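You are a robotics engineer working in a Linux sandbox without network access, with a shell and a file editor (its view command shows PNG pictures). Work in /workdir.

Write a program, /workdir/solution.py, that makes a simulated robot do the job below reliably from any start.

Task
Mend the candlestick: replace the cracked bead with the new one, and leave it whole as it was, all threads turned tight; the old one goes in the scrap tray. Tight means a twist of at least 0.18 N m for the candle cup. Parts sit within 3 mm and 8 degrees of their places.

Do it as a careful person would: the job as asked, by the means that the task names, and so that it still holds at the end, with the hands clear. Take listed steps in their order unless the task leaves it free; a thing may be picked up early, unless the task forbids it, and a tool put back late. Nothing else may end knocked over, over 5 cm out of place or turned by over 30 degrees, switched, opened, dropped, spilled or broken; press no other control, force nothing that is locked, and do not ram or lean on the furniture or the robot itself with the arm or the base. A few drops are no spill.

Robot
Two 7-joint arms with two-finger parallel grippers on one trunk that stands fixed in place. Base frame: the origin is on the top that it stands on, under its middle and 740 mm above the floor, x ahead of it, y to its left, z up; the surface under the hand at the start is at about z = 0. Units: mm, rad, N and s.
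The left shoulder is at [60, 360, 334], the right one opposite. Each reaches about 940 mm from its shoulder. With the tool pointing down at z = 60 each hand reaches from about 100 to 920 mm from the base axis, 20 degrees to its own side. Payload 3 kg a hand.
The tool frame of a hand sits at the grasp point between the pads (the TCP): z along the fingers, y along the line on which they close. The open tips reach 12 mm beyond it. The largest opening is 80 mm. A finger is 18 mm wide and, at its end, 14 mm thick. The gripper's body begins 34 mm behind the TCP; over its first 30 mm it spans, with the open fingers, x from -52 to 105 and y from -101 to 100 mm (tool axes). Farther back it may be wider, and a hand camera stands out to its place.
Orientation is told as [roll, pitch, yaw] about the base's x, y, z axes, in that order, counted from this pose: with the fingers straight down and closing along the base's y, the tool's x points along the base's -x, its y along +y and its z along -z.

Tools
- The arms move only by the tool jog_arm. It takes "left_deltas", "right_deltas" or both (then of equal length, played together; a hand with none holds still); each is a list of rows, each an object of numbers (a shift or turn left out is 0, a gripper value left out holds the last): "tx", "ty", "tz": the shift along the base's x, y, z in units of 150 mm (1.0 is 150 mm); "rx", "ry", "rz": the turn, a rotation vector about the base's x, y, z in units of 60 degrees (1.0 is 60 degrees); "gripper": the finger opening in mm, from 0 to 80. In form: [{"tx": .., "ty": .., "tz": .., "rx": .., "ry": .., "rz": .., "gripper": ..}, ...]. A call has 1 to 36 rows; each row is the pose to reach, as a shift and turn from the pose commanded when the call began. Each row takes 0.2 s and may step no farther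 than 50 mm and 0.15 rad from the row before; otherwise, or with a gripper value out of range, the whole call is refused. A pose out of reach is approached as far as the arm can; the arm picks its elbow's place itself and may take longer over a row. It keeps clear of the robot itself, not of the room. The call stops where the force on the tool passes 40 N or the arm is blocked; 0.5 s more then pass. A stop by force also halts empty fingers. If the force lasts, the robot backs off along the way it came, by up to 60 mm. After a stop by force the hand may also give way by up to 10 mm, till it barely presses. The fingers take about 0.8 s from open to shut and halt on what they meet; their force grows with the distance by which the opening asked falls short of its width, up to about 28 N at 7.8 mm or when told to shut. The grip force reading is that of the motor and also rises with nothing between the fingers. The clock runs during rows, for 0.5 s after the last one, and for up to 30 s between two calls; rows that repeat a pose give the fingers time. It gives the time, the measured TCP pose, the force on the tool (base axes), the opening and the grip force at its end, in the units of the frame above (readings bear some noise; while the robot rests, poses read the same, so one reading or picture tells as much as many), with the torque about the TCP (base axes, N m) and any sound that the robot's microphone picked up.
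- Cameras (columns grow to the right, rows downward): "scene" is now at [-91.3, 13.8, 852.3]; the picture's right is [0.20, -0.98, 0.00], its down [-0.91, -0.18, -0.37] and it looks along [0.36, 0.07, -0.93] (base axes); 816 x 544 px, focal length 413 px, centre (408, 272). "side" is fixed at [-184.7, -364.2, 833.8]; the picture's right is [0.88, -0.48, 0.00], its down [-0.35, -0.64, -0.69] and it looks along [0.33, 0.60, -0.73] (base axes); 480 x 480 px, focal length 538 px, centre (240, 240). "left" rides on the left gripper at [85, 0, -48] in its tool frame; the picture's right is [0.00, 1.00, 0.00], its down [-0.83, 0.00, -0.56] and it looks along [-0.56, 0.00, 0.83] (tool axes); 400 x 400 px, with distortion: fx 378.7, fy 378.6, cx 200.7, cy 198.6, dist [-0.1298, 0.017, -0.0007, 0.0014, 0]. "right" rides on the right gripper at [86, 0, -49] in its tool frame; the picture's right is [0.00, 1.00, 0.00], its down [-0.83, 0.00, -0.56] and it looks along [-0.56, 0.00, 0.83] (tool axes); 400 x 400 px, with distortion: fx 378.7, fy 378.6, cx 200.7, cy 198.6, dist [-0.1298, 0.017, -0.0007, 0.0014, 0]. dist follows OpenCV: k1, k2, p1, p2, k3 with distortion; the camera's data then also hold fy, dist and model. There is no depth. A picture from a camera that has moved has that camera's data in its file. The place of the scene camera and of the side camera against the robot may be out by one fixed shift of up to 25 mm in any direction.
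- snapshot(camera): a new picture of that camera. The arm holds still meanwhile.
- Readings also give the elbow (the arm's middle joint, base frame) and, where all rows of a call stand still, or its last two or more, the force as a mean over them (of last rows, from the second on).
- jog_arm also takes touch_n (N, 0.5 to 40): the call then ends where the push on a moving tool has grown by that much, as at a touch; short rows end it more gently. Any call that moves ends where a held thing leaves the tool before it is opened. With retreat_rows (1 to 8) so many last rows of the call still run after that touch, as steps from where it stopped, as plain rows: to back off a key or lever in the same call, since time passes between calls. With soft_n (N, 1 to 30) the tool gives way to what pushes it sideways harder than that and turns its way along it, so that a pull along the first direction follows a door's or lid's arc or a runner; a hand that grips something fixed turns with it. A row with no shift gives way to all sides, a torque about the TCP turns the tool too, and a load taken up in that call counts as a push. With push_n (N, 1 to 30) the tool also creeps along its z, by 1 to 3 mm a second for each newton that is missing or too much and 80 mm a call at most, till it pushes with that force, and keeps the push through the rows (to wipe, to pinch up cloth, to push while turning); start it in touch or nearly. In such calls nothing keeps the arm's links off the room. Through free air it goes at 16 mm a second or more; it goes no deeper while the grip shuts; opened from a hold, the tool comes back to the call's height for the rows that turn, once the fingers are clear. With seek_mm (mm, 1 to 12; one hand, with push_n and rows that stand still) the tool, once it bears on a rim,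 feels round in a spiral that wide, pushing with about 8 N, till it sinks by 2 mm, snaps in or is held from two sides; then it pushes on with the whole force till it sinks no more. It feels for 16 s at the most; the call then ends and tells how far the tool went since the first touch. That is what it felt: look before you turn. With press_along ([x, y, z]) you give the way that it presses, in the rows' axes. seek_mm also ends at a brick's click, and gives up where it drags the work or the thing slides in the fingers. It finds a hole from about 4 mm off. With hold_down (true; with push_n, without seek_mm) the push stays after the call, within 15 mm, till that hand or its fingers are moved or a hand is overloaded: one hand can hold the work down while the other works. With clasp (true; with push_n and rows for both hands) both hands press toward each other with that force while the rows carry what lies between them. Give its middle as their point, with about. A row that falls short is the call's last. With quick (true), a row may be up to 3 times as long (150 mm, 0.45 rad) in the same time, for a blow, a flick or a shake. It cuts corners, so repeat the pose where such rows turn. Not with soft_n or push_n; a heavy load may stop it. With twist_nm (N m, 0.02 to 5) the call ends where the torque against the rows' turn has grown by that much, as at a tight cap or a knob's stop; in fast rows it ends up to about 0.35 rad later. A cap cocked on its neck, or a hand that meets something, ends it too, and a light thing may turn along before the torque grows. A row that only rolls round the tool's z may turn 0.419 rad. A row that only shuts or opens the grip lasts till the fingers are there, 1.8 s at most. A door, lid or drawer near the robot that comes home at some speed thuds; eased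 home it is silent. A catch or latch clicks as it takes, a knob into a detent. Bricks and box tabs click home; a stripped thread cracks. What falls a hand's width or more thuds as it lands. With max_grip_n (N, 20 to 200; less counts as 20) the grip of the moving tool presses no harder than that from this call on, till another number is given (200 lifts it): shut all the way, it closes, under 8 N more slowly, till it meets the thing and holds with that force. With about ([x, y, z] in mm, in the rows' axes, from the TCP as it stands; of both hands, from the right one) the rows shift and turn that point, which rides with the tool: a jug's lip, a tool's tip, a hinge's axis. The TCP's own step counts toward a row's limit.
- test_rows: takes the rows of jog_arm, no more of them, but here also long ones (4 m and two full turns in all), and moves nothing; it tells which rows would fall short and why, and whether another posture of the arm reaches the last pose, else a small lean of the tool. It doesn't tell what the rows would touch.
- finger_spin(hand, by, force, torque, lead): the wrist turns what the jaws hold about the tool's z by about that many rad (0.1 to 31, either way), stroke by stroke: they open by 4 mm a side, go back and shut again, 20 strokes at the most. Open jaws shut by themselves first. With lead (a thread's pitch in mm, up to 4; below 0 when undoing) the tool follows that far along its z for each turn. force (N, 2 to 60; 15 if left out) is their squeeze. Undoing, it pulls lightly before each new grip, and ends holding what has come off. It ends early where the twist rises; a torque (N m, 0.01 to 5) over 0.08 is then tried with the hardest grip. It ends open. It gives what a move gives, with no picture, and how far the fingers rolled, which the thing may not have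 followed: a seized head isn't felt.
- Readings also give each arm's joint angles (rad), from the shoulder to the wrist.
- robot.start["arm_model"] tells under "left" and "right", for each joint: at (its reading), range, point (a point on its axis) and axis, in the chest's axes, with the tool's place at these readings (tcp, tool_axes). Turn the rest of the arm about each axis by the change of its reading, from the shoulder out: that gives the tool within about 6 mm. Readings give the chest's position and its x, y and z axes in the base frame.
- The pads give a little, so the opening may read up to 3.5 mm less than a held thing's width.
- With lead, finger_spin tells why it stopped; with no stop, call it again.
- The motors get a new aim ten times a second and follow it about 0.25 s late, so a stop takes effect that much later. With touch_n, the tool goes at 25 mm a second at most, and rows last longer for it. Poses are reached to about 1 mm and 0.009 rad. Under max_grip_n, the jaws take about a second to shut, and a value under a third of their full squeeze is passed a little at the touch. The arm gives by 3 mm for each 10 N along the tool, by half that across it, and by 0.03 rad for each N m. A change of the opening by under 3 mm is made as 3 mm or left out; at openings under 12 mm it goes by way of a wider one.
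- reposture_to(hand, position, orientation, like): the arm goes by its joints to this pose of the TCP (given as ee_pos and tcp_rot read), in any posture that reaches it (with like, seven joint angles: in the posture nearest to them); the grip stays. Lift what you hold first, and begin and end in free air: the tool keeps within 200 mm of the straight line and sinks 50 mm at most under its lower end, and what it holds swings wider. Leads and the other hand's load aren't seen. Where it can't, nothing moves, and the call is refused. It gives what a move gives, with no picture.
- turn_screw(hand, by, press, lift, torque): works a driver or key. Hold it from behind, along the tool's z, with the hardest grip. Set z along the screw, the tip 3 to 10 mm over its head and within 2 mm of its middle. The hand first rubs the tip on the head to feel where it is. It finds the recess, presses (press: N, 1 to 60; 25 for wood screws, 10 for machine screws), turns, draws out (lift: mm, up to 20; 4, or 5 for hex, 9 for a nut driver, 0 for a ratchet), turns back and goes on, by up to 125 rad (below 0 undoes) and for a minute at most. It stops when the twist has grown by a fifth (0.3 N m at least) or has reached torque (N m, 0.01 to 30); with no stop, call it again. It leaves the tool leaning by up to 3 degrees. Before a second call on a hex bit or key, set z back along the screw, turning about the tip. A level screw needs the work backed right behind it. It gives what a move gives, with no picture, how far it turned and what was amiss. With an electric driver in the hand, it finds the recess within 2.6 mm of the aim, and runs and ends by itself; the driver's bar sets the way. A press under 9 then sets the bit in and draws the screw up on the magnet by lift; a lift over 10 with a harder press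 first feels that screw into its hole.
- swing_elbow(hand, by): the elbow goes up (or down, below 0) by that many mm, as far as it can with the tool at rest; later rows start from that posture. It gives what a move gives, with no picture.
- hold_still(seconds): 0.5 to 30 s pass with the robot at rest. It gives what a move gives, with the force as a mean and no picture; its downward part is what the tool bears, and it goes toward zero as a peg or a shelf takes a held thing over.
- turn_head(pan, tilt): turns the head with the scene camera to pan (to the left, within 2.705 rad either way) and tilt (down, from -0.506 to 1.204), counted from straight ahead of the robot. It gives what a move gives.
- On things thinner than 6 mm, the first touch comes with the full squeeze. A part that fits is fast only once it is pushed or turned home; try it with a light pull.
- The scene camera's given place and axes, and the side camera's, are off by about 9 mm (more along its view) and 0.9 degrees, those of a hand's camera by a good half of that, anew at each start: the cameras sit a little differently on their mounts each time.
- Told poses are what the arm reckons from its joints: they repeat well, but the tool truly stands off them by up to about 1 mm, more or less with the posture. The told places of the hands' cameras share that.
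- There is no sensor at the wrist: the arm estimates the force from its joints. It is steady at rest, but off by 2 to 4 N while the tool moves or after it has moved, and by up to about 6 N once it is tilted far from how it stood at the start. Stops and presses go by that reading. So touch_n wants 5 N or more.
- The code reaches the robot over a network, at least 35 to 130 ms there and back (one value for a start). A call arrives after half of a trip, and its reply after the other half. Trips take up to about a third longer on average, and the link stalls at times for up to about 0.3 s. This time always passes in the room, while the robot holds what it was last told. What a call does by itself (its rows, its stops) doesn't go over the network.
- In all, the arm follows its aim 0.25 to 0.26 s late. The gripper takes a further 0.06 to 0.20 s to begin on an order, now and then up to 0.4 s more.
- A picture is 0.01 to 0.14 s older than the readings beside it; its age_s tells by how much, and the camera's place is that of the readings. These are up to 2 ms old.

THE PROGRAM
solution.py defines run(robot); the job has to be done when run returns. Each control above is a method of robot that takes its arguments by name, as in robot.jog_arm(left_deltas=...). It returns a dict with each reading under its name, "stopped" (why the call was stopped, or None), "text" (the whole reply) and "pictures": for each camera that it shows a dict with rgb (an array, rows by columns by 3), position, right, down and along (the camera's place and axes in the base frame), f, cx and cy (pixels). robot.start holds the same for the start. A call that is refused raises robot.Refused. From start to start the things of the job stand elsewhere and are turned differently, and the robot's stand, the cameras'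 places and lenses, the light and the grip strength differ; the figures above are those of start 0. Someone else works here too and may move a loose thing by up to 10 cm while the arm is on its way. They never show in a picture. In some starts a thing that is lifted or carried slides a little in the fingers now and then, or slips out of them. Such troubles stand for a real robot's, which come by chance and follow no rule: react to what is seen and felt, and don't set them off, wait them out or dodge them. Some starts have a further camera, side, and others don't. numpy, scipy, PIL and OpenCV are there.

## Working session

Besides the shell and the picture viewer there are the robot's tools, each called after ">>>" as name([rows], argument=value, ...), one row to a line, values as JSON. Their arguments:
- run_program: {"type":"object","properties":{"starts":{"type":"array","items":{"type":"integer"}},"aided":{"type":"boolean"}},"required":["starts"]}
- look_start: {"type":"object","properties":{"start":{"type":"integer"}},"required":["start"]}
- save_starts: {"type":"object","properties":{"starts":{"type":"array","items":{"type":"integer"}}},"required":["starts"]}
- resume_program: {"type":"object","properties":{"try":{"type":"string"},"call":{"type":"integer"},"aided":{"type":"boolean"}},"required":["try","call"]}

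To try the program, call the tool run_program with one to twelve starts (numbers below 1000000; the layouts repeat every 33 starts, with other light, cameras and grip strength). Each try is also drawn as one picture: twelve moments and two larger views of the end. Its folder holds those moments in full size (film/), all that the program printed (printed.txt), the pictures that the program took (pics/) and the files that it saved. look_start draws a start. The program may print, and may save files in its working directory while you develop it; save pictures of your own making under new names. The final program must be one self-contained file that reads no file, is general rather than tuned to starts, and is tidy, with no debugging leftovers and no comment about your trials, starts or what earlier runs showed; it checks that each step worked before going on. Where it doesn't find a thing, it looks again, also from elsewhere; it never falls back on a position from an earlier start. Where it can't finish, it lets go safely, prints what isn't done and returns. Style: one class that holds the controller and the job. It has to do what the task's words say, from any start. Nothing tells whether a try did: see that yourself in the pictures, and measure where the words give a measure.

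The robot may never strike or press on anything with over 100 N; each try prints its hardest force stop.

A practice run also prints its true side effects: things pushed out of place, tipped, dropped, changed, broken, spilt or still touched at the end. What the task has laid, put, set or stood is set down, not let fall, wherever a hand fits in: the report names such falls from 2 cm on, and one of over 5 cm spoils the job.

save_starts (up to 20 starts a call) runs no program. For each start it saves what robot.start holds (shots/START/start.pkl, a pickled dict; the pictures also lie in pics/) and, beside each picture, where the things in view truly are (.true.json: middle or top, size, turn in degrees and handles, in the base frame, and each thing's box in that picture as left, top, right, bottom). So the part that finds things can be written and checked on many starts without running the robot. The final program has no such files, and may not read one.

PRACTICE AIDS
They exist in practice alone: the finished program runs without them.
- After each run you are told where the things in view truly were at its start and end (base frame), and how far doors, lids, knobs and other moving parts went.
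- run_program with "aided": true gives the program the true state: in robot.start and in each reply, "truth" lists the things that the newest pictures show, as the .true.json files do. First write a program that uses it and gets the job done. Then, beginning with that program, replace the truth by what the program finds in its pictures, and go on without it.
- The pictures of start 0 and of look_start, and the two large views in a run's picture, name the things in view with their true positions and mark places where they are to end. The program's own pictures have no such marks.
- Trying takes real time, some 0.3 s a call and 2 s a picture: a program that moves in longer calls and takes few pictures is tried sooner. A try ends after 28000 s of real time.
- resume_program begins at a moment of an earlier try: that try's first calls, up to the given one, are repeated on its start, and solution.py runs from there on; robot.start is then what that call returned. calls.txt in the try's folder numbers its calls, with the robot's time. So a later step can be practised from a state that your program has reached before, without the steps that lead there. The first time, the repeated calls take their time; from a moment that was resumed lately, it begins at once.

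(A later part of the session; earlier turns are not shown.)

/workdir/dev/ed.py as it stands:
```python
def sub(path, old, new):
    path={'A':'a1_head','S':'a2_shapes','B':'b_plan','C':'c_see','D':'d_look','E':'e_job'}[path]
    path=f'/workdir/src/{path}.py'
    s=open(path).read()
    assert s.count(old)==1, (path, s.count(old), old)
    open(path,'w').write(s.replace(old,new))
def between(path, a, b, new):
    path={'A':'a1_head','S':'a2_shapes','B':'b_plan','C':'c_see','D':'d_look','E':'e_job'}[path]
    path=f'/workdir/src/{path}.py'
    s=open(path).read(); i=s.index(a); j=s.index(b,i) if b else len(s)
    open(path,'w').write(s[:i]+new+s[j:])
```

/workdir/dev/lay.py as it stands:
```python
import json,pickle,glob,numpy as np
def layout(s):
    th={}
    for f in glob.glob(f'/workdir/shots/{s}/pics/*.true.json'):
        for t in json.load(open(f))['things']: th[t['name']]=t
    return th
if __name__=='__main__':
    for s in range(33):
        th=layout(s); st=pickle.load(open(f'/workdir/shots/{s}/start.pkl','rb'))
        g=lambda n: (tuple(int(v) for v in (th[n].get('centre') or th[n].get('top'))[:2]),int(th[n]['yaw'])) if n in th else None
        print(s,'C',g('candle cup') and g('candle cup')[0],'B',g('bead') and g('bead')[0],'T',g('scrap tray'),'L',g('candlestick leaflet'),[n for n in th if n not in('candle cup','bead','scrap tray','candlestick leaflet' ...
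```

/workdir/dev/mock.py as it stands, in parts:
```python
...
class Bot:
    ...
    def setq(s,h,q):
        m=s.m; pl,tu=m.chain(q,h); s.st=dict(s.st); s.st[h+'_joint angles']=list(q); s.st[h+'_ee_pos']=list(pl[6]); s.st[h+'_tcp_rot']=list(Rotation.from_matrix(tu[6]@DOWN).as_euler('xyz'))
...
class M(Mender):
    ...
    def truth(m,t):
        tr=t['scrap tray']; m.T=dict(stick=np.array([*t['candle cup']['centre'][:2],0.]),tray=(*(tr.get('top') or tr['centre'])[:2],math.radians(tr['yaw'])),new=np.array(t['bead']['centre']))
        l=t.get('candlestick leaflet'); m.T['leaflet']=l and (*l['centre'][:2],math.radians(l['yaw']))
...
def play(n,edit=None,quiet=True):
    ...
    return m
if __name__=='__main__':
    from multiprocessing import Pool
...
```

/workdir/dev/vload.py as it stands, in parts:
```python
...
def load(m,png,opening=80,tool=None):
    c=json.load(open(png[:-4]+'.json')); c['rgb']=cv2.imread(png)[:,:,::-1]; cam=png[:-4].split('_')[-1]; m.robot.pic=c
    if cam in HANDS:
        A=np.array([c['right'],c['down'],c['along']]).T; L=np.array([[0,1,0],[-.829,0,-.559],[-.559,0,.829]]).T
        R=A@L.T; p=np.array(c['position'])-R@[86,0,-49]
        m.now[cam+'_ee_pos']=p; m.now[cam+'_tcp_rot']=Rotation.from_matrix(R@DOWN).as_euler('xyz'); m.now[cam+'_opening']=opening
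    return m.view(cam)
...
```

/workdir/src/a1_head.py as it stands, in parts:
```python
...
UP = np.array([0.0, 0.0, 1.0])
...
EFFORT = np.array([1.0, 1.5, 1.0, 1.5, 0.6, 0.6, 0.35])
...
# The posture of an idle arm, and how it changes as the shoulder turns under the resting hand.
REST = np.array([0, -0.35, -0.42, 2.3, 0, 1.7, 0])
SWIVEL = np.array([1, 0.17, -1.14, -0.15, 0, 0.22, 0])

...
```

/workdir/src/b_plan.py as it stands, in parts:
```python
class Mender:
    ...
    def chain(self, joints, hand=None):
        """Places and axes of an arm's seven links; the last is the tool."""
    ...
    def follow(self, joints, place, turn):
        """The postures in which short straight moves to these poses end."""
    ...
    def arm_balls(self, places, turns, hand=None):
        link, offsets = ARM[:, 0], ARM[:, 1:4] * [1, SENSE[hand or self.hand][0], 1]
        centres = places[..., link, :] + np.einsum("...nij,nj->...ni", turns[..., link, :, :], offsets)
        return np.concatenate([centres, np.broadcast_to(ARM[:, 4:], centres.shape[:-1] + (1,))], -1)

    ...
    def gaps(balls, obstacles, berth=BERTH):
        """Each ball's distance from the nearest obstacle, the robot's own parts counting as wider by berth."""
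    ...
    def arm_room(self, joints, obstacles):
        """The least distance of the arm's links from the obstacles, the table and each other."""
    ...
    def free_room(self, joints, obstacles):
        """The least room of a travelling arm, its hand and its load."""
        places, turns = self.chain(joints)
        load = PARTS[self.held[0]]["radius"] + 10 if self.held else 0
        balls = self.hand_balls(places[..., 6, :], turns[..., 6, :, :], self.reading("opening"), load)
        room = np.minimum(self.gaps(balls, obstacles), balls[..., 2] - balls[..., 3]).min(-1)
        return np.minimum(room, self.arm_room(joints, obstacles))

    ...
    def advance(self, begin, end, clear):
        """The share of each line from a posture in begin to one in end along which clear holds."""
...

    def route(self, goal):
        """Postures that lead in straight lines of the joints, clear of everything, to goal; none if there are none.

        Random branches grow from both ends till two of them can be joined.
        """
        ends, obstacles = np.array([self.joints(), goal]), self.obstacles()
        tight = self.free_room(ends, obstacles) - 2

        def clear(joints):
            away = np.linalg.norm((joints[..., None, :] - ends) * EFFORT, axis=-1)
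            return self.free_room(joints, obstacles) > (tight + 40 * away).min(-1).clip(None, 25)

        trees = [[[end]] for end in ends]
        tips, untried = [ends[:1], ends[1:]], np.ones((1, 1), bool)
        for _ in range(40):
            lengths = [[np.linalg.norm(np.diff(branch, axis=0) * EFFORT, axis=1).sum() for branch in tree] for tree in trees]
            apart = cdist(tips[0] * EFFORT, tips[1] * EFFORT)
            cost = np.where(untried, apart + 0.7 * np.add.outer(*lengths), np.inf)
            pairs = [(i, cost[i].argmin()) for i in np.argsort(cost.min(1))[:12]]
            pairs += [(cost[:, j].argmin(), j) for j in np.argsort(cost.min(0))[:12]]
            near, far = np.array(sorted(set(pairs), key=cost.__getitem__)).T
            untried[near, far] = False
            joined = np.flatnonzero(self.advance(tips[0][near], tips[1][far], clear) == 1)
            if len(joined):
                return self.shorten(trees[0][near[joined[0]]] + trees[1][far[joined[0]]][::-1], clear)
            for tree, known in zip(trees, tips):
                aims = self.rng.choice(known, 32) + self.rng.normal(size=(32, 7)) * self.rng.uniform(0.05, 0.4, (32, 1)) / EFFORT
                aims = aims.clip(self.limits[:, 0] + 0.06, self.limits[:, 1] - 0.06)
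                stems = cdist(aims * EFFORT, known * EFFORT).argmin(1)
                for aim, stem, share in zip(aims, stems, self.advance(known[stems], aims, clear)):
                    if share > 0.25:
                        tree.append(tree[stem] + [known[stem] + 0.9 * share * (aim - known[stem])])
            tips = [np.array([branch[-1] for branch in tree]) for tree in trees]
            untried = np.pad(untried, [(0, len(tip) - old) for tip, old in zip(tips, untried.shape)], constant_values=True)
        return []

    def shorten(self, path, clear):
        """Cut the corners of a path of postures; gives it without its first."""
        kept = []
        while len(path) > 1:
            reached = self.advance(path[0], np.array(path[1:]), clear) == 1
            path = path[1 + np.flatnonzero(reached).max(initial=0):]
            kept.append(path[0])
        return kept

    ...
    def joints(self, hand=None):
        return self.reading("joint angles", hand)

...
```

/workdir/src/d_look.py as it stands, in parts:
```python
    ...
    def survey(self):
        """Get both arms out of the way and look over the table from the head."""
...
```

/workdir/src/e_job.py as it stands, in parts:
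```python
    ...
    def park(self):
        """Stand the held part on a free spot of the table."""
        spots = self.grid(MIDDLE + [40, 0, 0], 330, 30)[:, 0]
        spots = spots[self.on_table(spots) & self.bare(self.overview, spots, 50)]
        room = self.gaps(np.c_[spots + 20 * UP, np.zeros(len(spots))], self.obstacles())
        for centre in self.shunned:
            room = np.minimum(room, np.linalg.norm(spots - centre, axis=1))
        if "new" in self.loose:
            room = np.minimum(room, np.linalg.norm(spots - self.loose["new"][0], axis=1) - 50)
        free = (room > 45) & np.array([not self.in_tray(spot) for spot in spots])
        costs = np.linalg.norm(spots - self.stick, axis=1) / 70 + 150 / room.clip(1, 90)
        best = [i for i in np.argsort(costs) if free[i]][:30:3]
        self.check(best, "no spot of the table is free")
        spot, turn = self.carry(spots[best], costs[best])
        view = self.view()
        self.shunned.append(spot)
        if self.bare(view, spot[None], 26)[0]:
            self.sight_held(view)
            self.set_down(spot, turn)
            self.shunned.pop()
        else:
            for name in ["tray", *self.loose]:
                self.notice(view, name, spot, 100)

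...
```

```bash
cd /workdir/dev && cat > cem.py <<'EOF'
from mock import *
def cem(self, goal):
    here, obstacles = self.joints(), self.obstacles()
    ends = self.free_room(np.array([here, goal]), obstacles)
    steps = np.linalg.norm((goal - here) * EFFORT) / 0.03
    def shortfall(knots, count):
        lines = np.concatenate(np.linspace(knots[:, :-1], knots[:, 1:], int(count) + 3), 1)
        away = np.linalg.norm((lines[..., None, :] - [here, goal]) * EFFORT, axis=-1)
        return ((ends - 2 + 40 * away).min(-1).clip(None, 25) - self.free_room(lines, obstacles)).clip(0)
    if not shortfall(np.array([[here, goal]]), steps).any():
        return [goal]
    for vias in (1, 2, 3):
        best = mean = np.linspace(here, goal, vias + 2)
        spread = np.pad(np.full((vias, 7), 0.2 + 0.1 * vias), ((1, 1), (0, 0)))
        for turn in range(12):
            knots = np.concatenate([[best], mean + spread * self.rng.normal(size=(47,) + mean.shape)])
            knots[:, 1:-1] = knots[:, 1:-1].clip(self.limits[:, 0] + 0.06, self.limits[:, 1] - 0.06)
            short = shortfall(knots, min(steps / 2, 24) / (vias + 1) + 3)
            length = np.linalg.norm(np.diff(knots, axis=1) * EFFORT, axis=2).sum(1)
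            elite = knots[np.argsort(length + 0.1 * short.max(1) + 0.3 * short.mean(1))[:8]]
            best, mean, spread = elite[0], elite.mean(0), 0.5 * spread + 0.6 * elite.std(0)
            if turn >= 3 and shortfall(best[None], steps / vias + 10).max() < 1.5:
                return list(best[1:])
    return []
def collect(n):
    probs=[]
    def edit(m):
        import vload; vload.MOST_TROUBLES=1; vload.MOST_STEPS=60
        def route(goal):
            t=time.time(); r=cem(m,goal)
            if len(r)!=1: probs.append(dict(n=n,now=dict(m.now),hand=m.hand,held=m.held,goal=goal,obs=m.obstacles(),r=r,t=time.time()-t))
            return r
        m.route=route
    play(n,edit); return probs
if __name__=='__main__':
    from multiprocessing import Pool
    P=sum(Pool(2).map(collect,[0,2,4,8,10,12,14,16,18,20,25,27],1),[]); pickle.dump(P,open('probs.pkl','wb')); print(len(P),sum(not p['r'] for p in P))
EOF
OMP_NUM_THREADS=1 timeout 570 python3 cem.py
```

```text
2 OK [  53. -144.] [268. -89.] l calls 262 path 52 flips 0 limit 0 tr 0 35s 
0 OK [265. 124.] [ 84. 128.] r calls 262 path 56 flips 0 limit 0 tr 0 37s 
8 OK [164. 241.] [91. 43.] r calls 427 path 47 flips 0 limit 0 tr 0 25s 
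4 OK [184. 111.] [155.  -8.] r calls 305 path 68 flips 1 limit 0 tr 0 42s 
10 OK [156. 127.] [108. -20.] r calls 279 path 70 flips 0 limit 0 tr 0 46s 
14 OK [238. -16.] [111. 109.] l calls 256 path 48 flips 0 limit 0 tr 0 30s 
16 OK [ 50. 183.] [222. 125.] r calls 301 path 65 flips 0 limit 0 tr 0 24s 
18 FAIL [ 91. 205.] [175.  48.] l calls 13 path 11 flips 0 limit 0 tr 1 2s take.le cali!l
12 FAIL [169. 142.] [153.  13.] r calls 111 path 29 flips 0 limit 0 tr 3 105s take.ri cali unsc*8 park take.sm park take.fl park!r*3
25 OK [226. 109.] [ 89. -62.] r calls 259 path 48 flips 0 limit 0 tr 0 15s 
27 OK [  18. -173.] [108. -75.] l calls 271 path 66 flips 0 limit 0 tr 0 24s 
20 FAIL [122.   3.] [ 34. 154.] r calls 131 path 35 flips 0 limit 0 tr 2 60s take.ri cali unsc*8 park take.sm park take.fl park take.cr scra pick.ne!r
233 22
```

```bash
cd /workdir/dev && cat > bench.py <<'EOF'
from mock import *
P=pickle.load(open('probs.pkl','rb'))
def route(self, goal, obstacles, K):
    ends = np.array([self.joints(), goal])
    tight = self.free_room(ends, obstacles) - 2
    def clear(joints):
        self.evals += joints.size//7
        away = np.linalg.norm((joints[..., None, :] - ends) * EFFORT, axis=-1)
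        return self.free_room(joints, obstacles) > (tight + 40 * away).min(-1).clip(None, 25)
    if self.advance(ends[:1], ends[1:], clear)[0] == 1: return [goal]
    trees = [[[end]] for end in ends]
    for it in range(K['it']):
        fresh=[]
        for tree in trees:
            known = np.array([branch[-1] for branch in tree]); n=K['n']
            places, turns = self.chain(known)
            w = np.exp(places[:, 6, 2].clip(0,330)/K['T'])
            stems = self.rng.choice(len(known), n, p=w/w.sum())
            shifts = self.rng.normal(size=(n, 3)) * K['s'] + K['up'] * UP * (places[stems,6,2:]<300)
            noise = self.rng.normal(size=(n, 7)) * self.rng.uniform(0, 1, (n, 1))**K['pw'] * K['q'] / EFFORT
            aims = self.follow(known[stems], places[stems, 6] + shifts, turns[stems, 6]) + noise
            aims = aims.clip(self.limits[:, 0] + 0.06, self.limits[:, 1] - 0.06)
            old=len(tree)
            for aim, stem, share in zip(aims, stems, self.advance(known[stems], aims, clear)):
                if share > 0.3:
                    tree.append(tree[stem] + [known[stem] + (share if share==1 else 0.8 * share) * (aim - known[stem])])
            fresh.append(range(old,len(tree)))
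        tips = [np.array([branch[-1] for branch in tree]) for tree in trees]
        apart = cdist(tips[0] * EFFORT, tips[1] * EFFORT) + self.rng.uniform(0,K['r'],(len(tips[0]),len(tips[1])))
        pairs = [(i, apart[i].argmin()) for i in fresh[0]] + [(apart[:, j].argmin(), j) for j in fresh[1]]
        if not pairs: continue
        near, far = np.array(list(set(pairs))).T
        joined = np.flatnonzero(self.advance(tips[0][near], tips[1][far], clear) == 1)
        if len(joined):
            paths=[trees[0][near[k]] + trees[1][far[k]][::-1] for k in joined]
            return self.shorten(min(paths,key=length), clear)
    return []
def length(p): return np.linalg.norm(np.diff(p,axis=0)*EFFORT,axis=1).sum()
def one(a):
    p,K=a; b=Bot(p['n']); m=M(b); m.now=p['now']; m.hand=p['hand']; m.held=p['held']; m.evals=0
    t=time.time(); r=route(m,p['goal'],p['obs'],K); h=m.joints()
    return bool(p['r']),bool(r),time.time()-t,m.evals,length([h]+r)/length([h]+p['r']) if r and p['r'] else np.nan,len(r)
if __name__=='__main__':
    from multiprocessing import Pool
    base=dict(it=15,n=16,T=150,s=40,up=60,pw=2,q=0.4,r=1.0)
    sel=[p for p in P if p['r']][::4]+[p for p in P if not p['r']][::2]
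    print('cem time',np.mean([p['t'] for p in sel if p['r']]))
    with Pool(2) as pool:
        for a in sys.argv[1:]:
            K=dict(base,**eval('dict('+a+')')); R=np.array(pool.map(one,[(p,K) for p in sel],1),float); e=R[:,0]>0
            print(a,'easy',R[e,1].sum(),'/',e.sum(),f't {R[e,2].mean():.2f} ev {R[e,3].mean():.0f} len {np.nanmean(R[:,4]):.2f} max {np.nanmax(R[:,4]):.2f} vias {R[e,5].mean():.1f} hard',R[~e,1].sum(),'/',(~e).sum(),f't {R[~e,2].mean():.1f}',flush=True)
EOF
OMP_NUM_THREADS=1 timeout 570 python3 bench.py "" "q=0.7" "s=70,up=80" "r=0.3" "r=3" "T=60" "T=1000"
```

```text
cem time 0.8266160892990401
 easy 52.0 / 53 t 0.09 ev 1513 len 1.13 max 1.61 vias 2.6 hard 0.0 / 11 t 0.6
q=0.7 easy 53.0 / 53 t 0.08 ev 1205 len 1.14 max 1.65 vias 2.7 hard 1.0 / 11 t 0.6
s=70,up=80 easy 53.0 / 53 t 0.08 ev 1320 len 1.21 max 2.09 vias 2.7 hard 1.0 / 11 t 0.6
r=0.3 easy 52.0 / 53 t 0.09 ev 1471 len 1.11 max 1.64 vias 2.6 hard 0.0 / 11 t 0.6
r=3 easy 52.0 / 53 t 0.09 ev 1507 len 1.14 max 1.61 vias 2.6 hard 0.0 / 11 t 0.5
T=60 easy 52.0 / 53 t 0.09 ev 1452 len 1.13 max 1.72 vias 2.7 hard 1.0 / 11 t 0.6
T=1000 easy 53.0 / 53 t 0.08 ev 1393 len 1.13 max 1.61 vias 2.7 hard 0.0 / 11 t 0.5
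```

```bash
cd /workdir/dev && OMP_NUM_THREADS=1 timeout 570 python3 bench.py "q=0.7,it=100" "q=0.7,it=100,T=1000" "q=0.7,it=100,pw=3,s=25,up=25,T=300"; cat > /tmp/p.py <<'EOF'
import sys; sys.path.insert(0,'/workdir/dev')
from bench import *
for p in [p for p in P if not p['r']]:
    b=Bot(p['n']); m=M(b); m.now=p['now']; m.hand=p['hand']; m.held=p['held']
    E=np.array([m.joints(),p['goal']]); pl=m.chain(E)[0][:,6]
    print(p['n'],m.hand,p['held'] and p['held'][0],E.round(2).tolist(),pl.round().tolist(),m.free_room(E,p['obs']).round(),m.arm_room(E,p['obs']).round())
EOF
python3 /tmp/p.py
```

```text
cem time 0.8266160892990401
q=0.7,it=100 easy 53.0 / 53 t 0.11 ev 1205 len 1.14 max 1.65 vias 2.7 hard 6.0 / 11 t 5.4
q=0.7,it=100,T=1000 easy 53.0 / 53 t 0.16 ev 1136 len 1.15 max 1.65 vias 2.7 hard 6.0 / 11 t 7.1
q=0.7,it=100,pw=3,s=25,up=25,T=300 easy 53.0 / 53 t 0.20 ev 1423 len 1.13 max 2.46 vias 2.7 hard 5.0 / 11 t 6.7
2 left None [[0.1, 1.04, 1.68, 2.24, -1.08, 1.32, -3.11], [1.58, -0.08, -2.23, 2.06, 0.0, 2.05, 0.0]] [[53.0, -144.0, 239.0], [332.0, 564.0, 335.0]] [35. 10.] [57. 10.]
12 right small [[1.49, 0.15, -0.31, 2.35, 1.06, 0.88, 0.91], [0.81, 1.05, 1.04, 1.84, -0.94, 1.67, 0.22]] [[171.0, 141.0, 187.0], [39.0, 126.0, 61.0]] [-2. 15.] [92. 15.]
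12 right flat [[1.79, 0.18, -0.61, 2.34, 1.12, 0.91, 0.88], [-2.34, -1.04, -2.1, 1.85, -0.94, 1.66, 0.22]] [[169.0, 142.0, 184.0], [41.0, 123.0, 61.0]] [-10.  16.] [92. 16.]
12 right flat [[1.79, 0.18, -0.61, 2.34, 1.12, 0.91, 0.88], [0.63, 1.54, 1.42, 1.81, -1.33, 2.07, 0.38]] [[169.0, 142.0, 184.0], [41.0, 123.0, 61.0]] [-10.  16.] [92. 16.]
12 right flat [[1.79, 0.18, -0.61, 2.34, 1.12, 0.91, 0.88], [0.92, 0.89, 0.88, 1.87, -0.8, 1.54, 0.14]] [[169.0, 142.0, 184.0], [41.0, 123.0, 61.0]] [-10.  12.] [92. 12.]
12 right flat [[1.79, 0.18, -0.61, 2.34, 1.12, 0.91, 0.88], [-2.51, -1.54, -1.72, 1.81, -1.33, 2.07, 0.38]] [[169.0, 142.0, 184.0], [41.0, 123.0, 61.0]] [-10.  16.] [92. 16.]
12 right flat [[1.79, 0.18, -0.61, 2.34, 1.12, 0.91, 0.88], [0.7, 1.24, 1.21, 1.83, -1.1, 1.82, 0.3]] [[169.0, 142.0, 184.0], [41.0, 123.0, 61.0]] [-10.  16.] [92. 16.]
12 right flat [[1.79, 0.18, -0.61, 2.34, 1.12, 0.91, 0.88], [-2.22, -0.89, -2.26, 1.87, -0.8, 1.54, 0.14]] [[169.0, 142.0, 184.0], [41.0, 123.0, 61.0]] [-10.  12.] [92. 12.]
12 right flat [[1.79, 0.18, -0.61, 2.34, 1.12, 0.91, 0.88], [-2.51, -1.54, -1.72, 1.81, -1.33, 2.07, 0.38]] [[169.0, 142.0, 184.0], [41.0, 123.0, 61.0]] [-10.  16.] [92. 16.]
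12 right flat [[1.79, 0.18, -0.61, 2.34, 1.12, 0.91, 0.88], [0.92, 0.89, 0.88, 1.87, -0.8, 1.54, 0.14]] [[169.0, 142.0, 184.0], [41.0, 123.0, 61.0]] [-10.  12.] [92. 12.]
12 right flat [[1.79, 0.18, -0.61, 2.34, 1.12, 0.91, 0.88], [0.63, 1.54, 1.42, 1.81, -1.33, 2.07, 0.38]] [[169.0, 142.0, 184.0], [41.0, 123.0, 61.0]] [-10.  16.] [92. 16.]
12 right flat [[1.79, 0.18, -0.61, 2.34, 1.12, 0.91, 0.88], [-2.44, -1.24, -1.93, 1.83, -1.1, 1.82, 0.3]] [[169.0, 142.0, 184.0], [41.0, 123.0, 61.0]] [-10.  16.] [92. 16.]
20 right None [[2.63, 0.27, -1.38, 2.93, 1.02, 1.01, -0.0], [1.37, 0.44, 0.02, 2.29, 1.18, 0.76, 0.63]] [[85.0, -150.0, 67.0], [76.0, 143.0, 64.0]] [23. 12.] [28. 21.]
20 right None [[2.63, 0.27, -1.38, 2.93, 1.02, 1.01, -0.0], [0.78, 0.52, 0.61, 2.32, 0.88, 0.54, 0.79]] [[85.0, -150.0, 67.0], [76.0, 143.0, 64.0]] [23. 12.] [28. 21.]
20 right None [[2.63, 0.27, -1.38, 2.93, 1.02, 1.01, -0.0], [1.85, 0.43, -0.4, 2.3, 1.22, 0.76, 0.71]] [[85.0, -150.0, 67.0], [69.0, 145.0, 70.0]] [23. 13.] [28. 28.]
20 right None [[2.63, 0.27, -1.38, 2.93, 1.02, 1.01, -0.0], [0.61, 0.57, 0.82, 2.39, 0.43, 0.36, 1.19]] [[85.0, -150.0, 67.0], [69.0, 145.0, 70.0]] [23. 13.] [28. 28.]
20 right None [[2.63, 0.27, -1.38, 2.93, 1.02, 1.01, -0.0], [1.59, 0.6, -0.31, 2.09, 1.13, 1.17, 0.46]] [[85.0, -150.0, 67.0], [84.0, 154.0, 57.0]] [23. 11.] [28. 39.]
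20 right None [[2.63, 0.27, -1.38, 2.93, 1.02, 1.01, -0.0], [-2.5, -0.58, -2.4, 2.34, 0.75, 0.48, 0.87]] [[85.0, -150.0, 67.0], [76.0, 143.0, 64.0]] [23. 12.] [28. 21.]
20 right None [[2.63, 0.27, -1.38, 2.93, 1.02, 1.01, -0.0], [1.4, -0.11, -2.02, 2.09, 0.0, 2.01, 0.0]] [[85.0, -150.0, 67.0], [336.0, -555.0, 324.0]] [23.  7.] [28.  7.]
20 right None [[2.63, 0.27, -1.38, 2.93, 1.02, 1.01, -0.0], [0.84, -0.21, -1.38, 2.17, 0.0, 1.89, 0.0]] [[85.0, -150.0, 67.0], [351.0, -528.0, 318.0]] [23.  7.] [28.  7.]
20 right None [[2.63, 0.27, -1.38, 2.93, 1.02, 1.01, -0.0], [0.0, -0.35, -0.42, 2.3, 0.0, 1.7, 0.0]] [[85.0, -150.0, 67.0], [366.0, -492.0, 360.0]] [23. 32.] [28. 32.]
27 left flat [[1.21, 0.15, 0.35, 2.38, 1.2, 0.59, 1.05], [-0.08, 0.33, 1.48, 2.92, -0.41, 0.7, 0.54]] [[18.0, -173.0, 184.0], [37.0, 125.0, 69.0]] [-10.  19.] [64. 30.]
```

```bash
cd /workdir/dev && sed -i "s/.clip(None, 25)/.clip(None, max(25 - K['dec'] * it, K['lo']))/; s/    if self.advance(ends\[:1\]/    it=0\n    if self.advance(ends[:1]/; s/base=dict(it=15,/base=dict(dec=1,lo=10,it=50,/; s/q=0.4,r=1.0/q=0.7,r=1.0/; s/\[::2\]$/[::1]/" bench.py && OMP_NUM_THREADS=1 timeout 570 python3 bench.py "" "T=300" "q=1.0" "dec=2" "s=60,up=40" "pw=1"; cat > /tmp/p.py <<'EOF'
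import sys; sys.path.insert(0,'/workdir/dev')
from bench import *
for p in [p for p in P if not p['r']][0:1]+[p for p in P if not p['r']][18:19]:
    b=Bot(p['n']); m=M(b); m.now=p['now']; m.hand=p['hand']; m.held=p['held']
    pl,tu=m.chain(p['goal']); arm=m.arm_balls(pl,tu); print(m.gaps(arm,p['obs'],2).round()); print(arm.round()[5:])
EOF
python3 /tmp/p.py
```

```text
cem time 0.8266160892990401
 easy 53.0 / 53 t 0.20 ev 1166 len 1.15 max 1.65 vias 2.7 hard 19.0 / 22 t 3.9
T=300 easy 53.0 / 53 t 0.16 ev 1136 len 1.15 max 1.65 vias 2.7 hard 20.0 / 22 t 2.6
q=1.0 easy 53.0 / 53 t 0.16 ev 1269 len 1.26 max 2.13 vias 2.6 hard 20.0 / 22 t 2.6
dec=2 easy 53.0 / 53 t 0.16 ev 1178 len 1.16 max 1.65 vias 2.7 hard 17.0 / 22 t 4.2
s=60,up=40 easy 53.0 / 53 t 0.26 ev 1443 len 1.25 max 2.02 vias 2.6 hard 18.0 / 22 t 3.4
pw=1 easy 53.0 / 53 t 0.19 ev 1241 len 1.30 max 2.43 vias 2.6 hard 19.0 / 22 t 3.1
[-27. -85. -10.  -4.  74. 144. 197. 241. 275. 274. 308. 283. 234. 181.
 134.  96.  64.  22.  53.  73.  53.  10.  49.  82. 138. 151. 107.  88.]
[[ 60. 376. 533.  58.]
 [ 60. 380. 583.  55.]
 [114. 386. 623.  55.]
 [159. 390. 648.  56.]
 [ 94. 479. 641.  56.]
 [150. 492. 664.  55.]
 [210. 500. 677.  57.]
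 [259. 534. 642.  57.]
 [319. 533. 616.  50.]
 [378. 525. 592.  38.]
 [416. 539. 570.  38.]
 [446. 557. 550.  40.]
 [478. 586. 523.  50.]
 [447. 627. 520.  50.]
 [429. 651. 518.  48.]
 [449. 663. 480.  48.]
 [490. 692. 460.  50.]
 [455. 664. 433.  46.]
 [422. 637. 407.  46.]
 [386. 673. 399.  26.]
 [371. 691. 396.  25.]
 [431. 567. 389.  12.]
 [448. 545. 391.  14.]]
[-27. -84. -10.  -4.  74. 144. 197. 241. 275. 274. 307. 286. 236. 183.
 136.  98.  66.  23.  53.  73.  51.   7.  45.  78. 133. 138. 104.  86.]
[[  56. -382.  533.   58.]
 [  55. -387.  582.   55.]
 [ 109. -393.  623.   55.]
 [ 153. -397.  650.   56.]
 [  90. -487.  639.   56.]
 [ 147. -499.  660.   55.]
 [ 207. -507.  673.   57.]
 [ 257. -538.  636.   57.]
 [ 317. -534.  610.   50.]
 [ 376. -524.  588.   38.]
 [ 414. -536.  565.   38.]
 [ 444. -551.  544.   40.]
 [ 477. -578.  516.   50.]
 [ 447. -620.  511.   50.]
 [ 429. -645.  508.   48.]
 [ 451. -655.  470.   48.]
 [ 493. -683.  451.   50.]
 [ 459. -655.  423.   46.]
 [ 426. -628.  397.   46.]
 [ 391. -664.  387.   26.]
 [ 376. -683.  383.   25.]
 [ 434. -558.  381.   12.]
 [ 450. -535.  384.   14.]]
```

```bash
cd /workdir/dev && cat > /tmp/e.py <<'EOF'
import sys; sys.path.insert(0,'/workdir/dev')
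from ed import *
between('B','    def route(self, goal):','    def shorten(','''    def route(self, goal):
        """Postures that lead in straight lines of the joints, clear of everything, to goal; none if there are none.

        Random branches grow from both ends till two of them can be joined, with less room asked as time goes on.
        """
        ends, obstacles = np.array([self.joints(), goal]), self.obstacles()
        at_ends, trees = self.free_room(ends, obstacles), [[[end]] for end in ends]

        def clear(joints):
            away = np.linalg.norm((joints[..., None, :] - ends) * EFFORT, axis=-1)
            return self.free_room(joints, obstacles) > (at_ends - 2 + 40 * away).min(-1).clip(None, asked)

        old = [0, 0]
        for asked in np.r_[25, np.arange(25, 10, -1), np.full(45, 10)]:
            tips = [np.array([branch[-1] for branch in tree]) for tree in trees]
            apart = cdist(tips[0] * EFFORT, tips[1] * EFFORT)
            apart += self.rng.uniform(size=apart.shape)
            pairs = {(i, apart[i].argmin()) for i in range(old[0], len(tips[0]))}
            pairs |= {(apart[:, j].argmin(), j) for j in range(old[1], len(tips[1]))}
            near, far = np.array(sorted(pairs), int).reshape(-1, 2).T
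            joined = self.advance(tips[0][near], tips[1][far], clear) == 1
            paths = [trees[0][i] + trees[1][j][::-1] for i, j in zip(near[joined], far[joined])]
            if paths:
                lengths = [np.linalg.norm(np.diff(path, axis=0) * EFFORT, axis=1).sum() for path in paths]
                return self.shorten(paths[np.argmin(lengths)], clear)
            old = [len(tree) for tree in trees]
            for tree, known in zip(trees, tips):
                tree += [tree[stem] + [tip] for stem, tip in self.sprouts(known, clear)]
        return []

    def sprouts(self, known, clear, count=16):
        """Random postures, mostly with the hand higher, that can be reached from known ones: (which, posture)."""
        places, turns = (values[:, 6] for values in self.chain(known))
        weights = np.exp(places[:, 2].clip(0, 330) / 300)
        stems = self.rng.choice(len(known), count, p=weights / weights.sum())
        shifts = self.rng.normal(0, 40, (count, 3)) + 60 * UP * (places[stems, 2:] < 300)
        aims = self.follow(known[stems], places[stems] + shifts, turns[stems])
        aims += self.rng.normal(0, 0.7, (count, 7)) * self.rng.uniform(size=(count, 1)) ** 2 / EFFORT
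        aims = aims.clip(self.limits[:, 0] + 0.06, self.limits[:, 1] - 0.06)
        return [(stem, known[stem] + (1 if share == 1 else 0.8 * share) * (aim - known[stem]))
                for stem, aim, share in zip(stems, aims, self.advance(known[stems], aims, clear)) if share > 0.3]

''')
sub('A','REST = np.array([0, -0.35, -0.42, 2.3, 0, 1.7, 0])','REST = np.array([0, -0.45, -0.42, 2.4, 0, 1.6, 0])')
EOF
python3 /tmp/e.py; cat > /tmp/p.py <<'EOF'
import sys; sys.path.insert(0,'/workdir/dev')
from mock import *
b=Bot(20); m=b.m=M(b); m.truth(layout(20)); m.now=b.st; m.survey(); m.hand='right'; b.setq('left',REST); m.now=b.st
for R,S in ((REST,SWIVEL),(np.array([0,-.5,-.42,2.45,0,1.55,0]),SWIVEL),(np.array([0,-.5,-.42,2.45,0,1.55,0]),np.array([1,.2,-1.14,-.1,0,.2,0]))):
  for f in (0,.5,1,1.3,1.6,1.8):
    q=R+f*S; pl,tu=m.chain(q); a=m.arm_balls(pl,tu); print(f,pl[6].round(),tu[6][:,2].round(2),pl[3].round(),m.free_room(q,m.obstacles()).round(),(a[:,0]+a[:,3]).max().round(),(abs(a[:,1])+a[:,3]).max().round())
  print()
EOF
python3 /tmp/p.py
```

```text
0 [ 359. -484.  353.] [-0.34  0.31 -0.89] [ -10. -394.  651.] 60.0 490.0 615.0
0.5 [ 353. -498.  316.] [-0.47  0.49 -0.74] [  31. -454.  645.] 36.0 514.0 665.0
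1 [ 339. -517.  282.] [-0.59  0.56 -0.58] [  83. -477.  638.] 20.0 530.0 702.0
1.3 [ 330. -533.  274.] [-0.64  0.58 -0.51] [ 109. -475.  636.] 18.0 532.0 721.0
1.6 [ 321. -550.  280.] [-0.66  0.59 -0.46] [ 128. -465.  636.] 21.0 529.0 740.0
1.8 [ 316. -561.  292.] [-0.67  0.59 -0.45] [ 135. -455.  637.] 24.0 526.0 752.0

0 [ 356. -479.  348.] [-0.29  0.31 -0.9 ] [ -25. -394.  647.] 74.0 476.0 610.0
0.5 [ 350. -489.  308.] [-0.43  0.51 -0.75] [  18. -462.  641.] 46.0 504.0 660.0
1 [ 336. -505.  266.] [-0.57  0.59 -0.57] [  75. -490.  633.] 20.0 523.0 696.0
1.3 [ 325. -520.  253.] [-0.63  0.61 -0.49] [ 105. -490.  630.] 10.0 525.0 715.0
1.6 [ 315. -538.  254.] [-0.66  0.61 -0.43] [ 128. -480.  630.] 7.0 523.0 734.0
1.8 [ 309. -551.  262.] [-0.67  0.61 -0.42] [ 138. -470.  632.] 14.0 520.0 747.0

0 [ 356. -479.  348.] [-0.29  0.31 -0.9 ] [ -25. -394.  647.] 74.0 476.0 610.0
0.5 [ 345. -484.  297.] [-0.46  0.5  -0.73] [  22. -460.  643.] 46.0 504.0 654.0
1 [ 324. -495.  253.] [-0.6   0.58 -0.55] [  79. -482.  636.] 8.0 517.0 683.0
1.3 [ 309. -508.  241.] [-0.66  0.59 -0.47] [ 108. -478.  635.] -2.0 515.0 699.0
1.6 [ 296. -524.  244.] [-0.68  0.6  -0.42] [ 128. -465.  636.] -4.0 509.0 717.0
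1.8 [ 289. -535.  253.] [-0.69  0.6  -0.41] [ 134. -454.  638.] 5.0 504.0 728.0
```

```bash
cd /workdir/dev && cat > /tmp/p.py <<'EOF'
import sys; sys.path.insert(0,'/workdir/dev')
from mock import *
from scipy.optimize import minimize
b=Bot(20); m=b.m=M(b); m.truth(layout(20)); m.now=b.st; m.survey(); m.hand='right'; b.setq('left',REST); m.now=b.st; o=m.obstacles()
F=np.array([0,.5,1,1.3,1.6,1.85])
def qs(x): return np.array([0,x[0],x[1],x[2],0,x[3],0])+F[:,None]*np.array([1,x[4],x[5],x[6],0,x[7],0])
x0=np.array([-.35,-.42,2.3,1.7,.17,-1.14,-.15,.22])
def cost(x):
    q=qs(x); pl,tu=m.chain(q); a=m.arm_balls(pl,tu)
    return (np.clip(45-m.free_room(q,o),0,None)**2).sum()+(np.clip((abs(a[...,1])+a[...,3]).max(1)-750,0,None)**2).sum()+(np.clip(pl[:,6,1]+480,0,None)**2).sum()+(np.clip(310-pl[:,6,2],0,None)**2).sum()+100*((x-x0)**2).sum()
x=minimize(cost,x0,method='Powell').x.round(2); print(x,cost(x))
for q in qs(x):
    pl,tu=m.chain(q); a=m.arm_balls(pl,tu); print(q.round(2),pl[6].round(),tu[6][:,2].round(2),pl[3].round(),m.free_room(q,o).round(),(a[:,0]+a[:,3]).max().round(),(abs(a[:,1])+a[:,3]).max().round())
EOF
python3 /tmp/p.py
```

```text
[-0.37 -0.49  2.35  1.78  0.17 -1.13 -0.1   0.29] 6.321575475931171
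[ 0.   -0.37 -0.49  2.35  0.    1.78  0.  ] [ 328. -496.  349.] [-0.49  0.39 -0.78] [  14. -399.  655.] 56.0 494.0 640.0
[ 0.5  -0.28 -1.06  2.3   0.    1.92  0.  ] [ 308. -504.  322.] [-0.62  0.54 -0.57] [  51. -447.  649.] 44.0 506.0 683.0
[ 1.   -0.2  -1.62  2.25  0.    2.07  0.  ] [ 287. -516.  310.] [-0.71  0.6  -0.37] [  93. -461.  643.] 43.0 507.0 710.0
[ 1.3  -0.15 -1.96  2.22  0.    2.16  0.  ] [ 275. -525.  317.] [-0.73  0.62 -0.27] [ 113. -455.  642.] 49.0 501.0 724.0
[ 1.6  -0.1  -2.3   2.19  0.    2.24  0.  ] [ 266. -533.  335.] [-0.74  0.64 -0.21] [ 124. -444.  643.] 47.0 503.0 737.0
[ 1.85 -0.06 -2.58  2.16  0.    2.32  0.  ] [ 258. -539.  358.] [-0.73  0.66 -0.18] [ 126. -432.  646.] 50.0 500.0 747.0
```

```bash
cd /workdir/dev && cat > /tmp/e.py <<'EOF'
import sys; sys.path.insert(0,'/workdir/dev')
from ed import *
sub('A','REST = np.array([0, -0.45, -0.42, 2.4, 0, 1.6, 0])','REST = np.array([0, -0.37, -0.49, 2.35, 0, 1.78, 0])')
sub('A','SWIVEL = np.array([1, 0.17, -1.14, -0.15, 0, 0.22, 0])','SWIVEL = np.array([1, 0.17, -1.13, -0.1, 0, 0.29, 0])')
sub('E','''        best = [i for i in np.argsort(costs) if free[i]][:30:3]
''','''        best = []
        for i in np.argsort(costs):
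            if free[i] and len(best) < 16 and (np.linalg.norm(spots[best] - spots[i], axis=1) > 40).all():
                best.append(i)
''')
EOF
python3 /tmp/e.py; (OMP_NUM_THREADS=1 timeout 570 python3 mock.py)
```

```text
0 OK [265. 124.] [ 84. 128.] r calls 269 path 55 flips 0 limit 0 tr 0 19s 
1 OK [189.  42.] [247. -98.] r calls 271 path 51 flips 0 limit 0 tr 0 20s 
2 OK [  53. -144.] [268. -89.] l calls 271 path 62 flips 0 limit 0 tr 0 17s 
3 OK [264. -37.] [ 222. -159.] l calls 272 path 55 flips 0 limit 0 tr 0 31s 
4 OK [184. 111.] [155.  -8.] r calls 302 path 82 flips 0 limit 0 tr 0 23s 
6 OK [177. 141.] [18. 92.] r calls 293 path 80 flips 4 limit 0 tr 0 19s 
5 OK [277. -24.] [185. 107.] l calls 258 path 43 flips 2 limit 0 tr 0 30s 
8 OK [164. 241.] [91. 43.] r calls 429 path 48 flips 0 limit 0 tr 0 16s 
7 OK [215. 126.] [90. -3.] r calls 315 path 79 flips 1 limit 0 tr 0 24s 
9 OK [100. 134.] [124.  26.] r calls 276 path 64 flips 0 limit 0 tr 0 13s 
10 OK [156. 127.] [108. -20.] r calls 300 path 81 flips 0 limit 0 tr 0 18s 
11 OK [237. -67.] [  45. -158.] l calls 271 path 53 flips 4 limit 0 tr 0 27s 
12 OK [169. 142.] [153.  13.] r calls 270 path 56 flips 0 limit 0 tr 0 18s 
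13 OK [130. 146.] [181.   3.] r calls 271 path 56 flips 0 limit 0 tr 0 16s 
14 OK [238. -16.] [111. 109.] l calls 260 path 49 flips 0 limit 0 tr 0 22s 
16 OK [ 50. 183.] [222. 125.] r calls 324 path 73 flips 0 limit 0 tr 0 11s 
15 OK [240. -79.] [109.  39.] l calls 269 path 51 flips 0 limit 0 tr 0 22s 
17 OK [100. 157.] [129. -31.] r calls 273 path 58 flips 0 limit 0 tr 0 15s 
18 OK [ 91. 205.] [175.  48.] r calls 447 path 62 flips 0 limit 0 tr 1 13s take.le cali!l take.ri cali unsc*20 park take.sm park take.fl park take.cr scra pick.ne thre pick.fl thre pick.sm thre pick.cu thre tigh*21
19 OK [138.  25.] [ 39. -87.] r calls 270 path 62 flips 0 limit 0 tr 0 17s 
20 OK [122.   3.] [ 34. 154.] r calls 281 path 74 flips 0 limit 0 tr 0 18s 
21 OK [127. 133.] [195.  21.] r calls 283 path 65 flips 2 limit 0 tr 0 13s 
22 OK [204. 142.] [231. -48.] r calls 277 path 59 flips 0 limit 0 tr 0 18s 
23 OK [194. 147.] [166. -47.] r calls 297 path 83 flips 0 limit 0 tr 0 24s 
24 OK [109. 109.] [239.  66.] r calls 284 path 73 flips 1 limit 0 tr 0 16s 
25 OK [226. 109.] [ 89. -62.] r calls 276 path 56 flips 0 limit 0 tr 0 14s 
26 OK [266.   6.] [133. -25.] r calls 262 path 47 flips 1 limit 0 tr 0 22s 
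27 OK [  18. -173.] [108. -75.] l calls 292 path 77 flips 0 limit 0 tr 0 11s 
28 OK [257.  18.] [  67. -121.] r calls 259 path 47 flips 0 limit 0 tr 0 22s 
29 OK [127.  44.] [160. -84.] r calls 262 path 51 flips 0 limit 0 tr 0 21s 
31 OK [ 79. 165.] [210.  39.] r calls 295 path 71 flips 0 limit 0 tr 0 16s 
30 OK [195. 108.] [  11. -120.] r calls 294 path 78 flips 10 limit 0 tr 0 19s 
32 OK [164. 113.] [212.  -8.] r calls 275 path 58 flips 0 limit 0 tr 0 14s 
```

```bash
cd /workdir && cat src/*.py dev/log.py > solution.py
```

```text
(no output)
```

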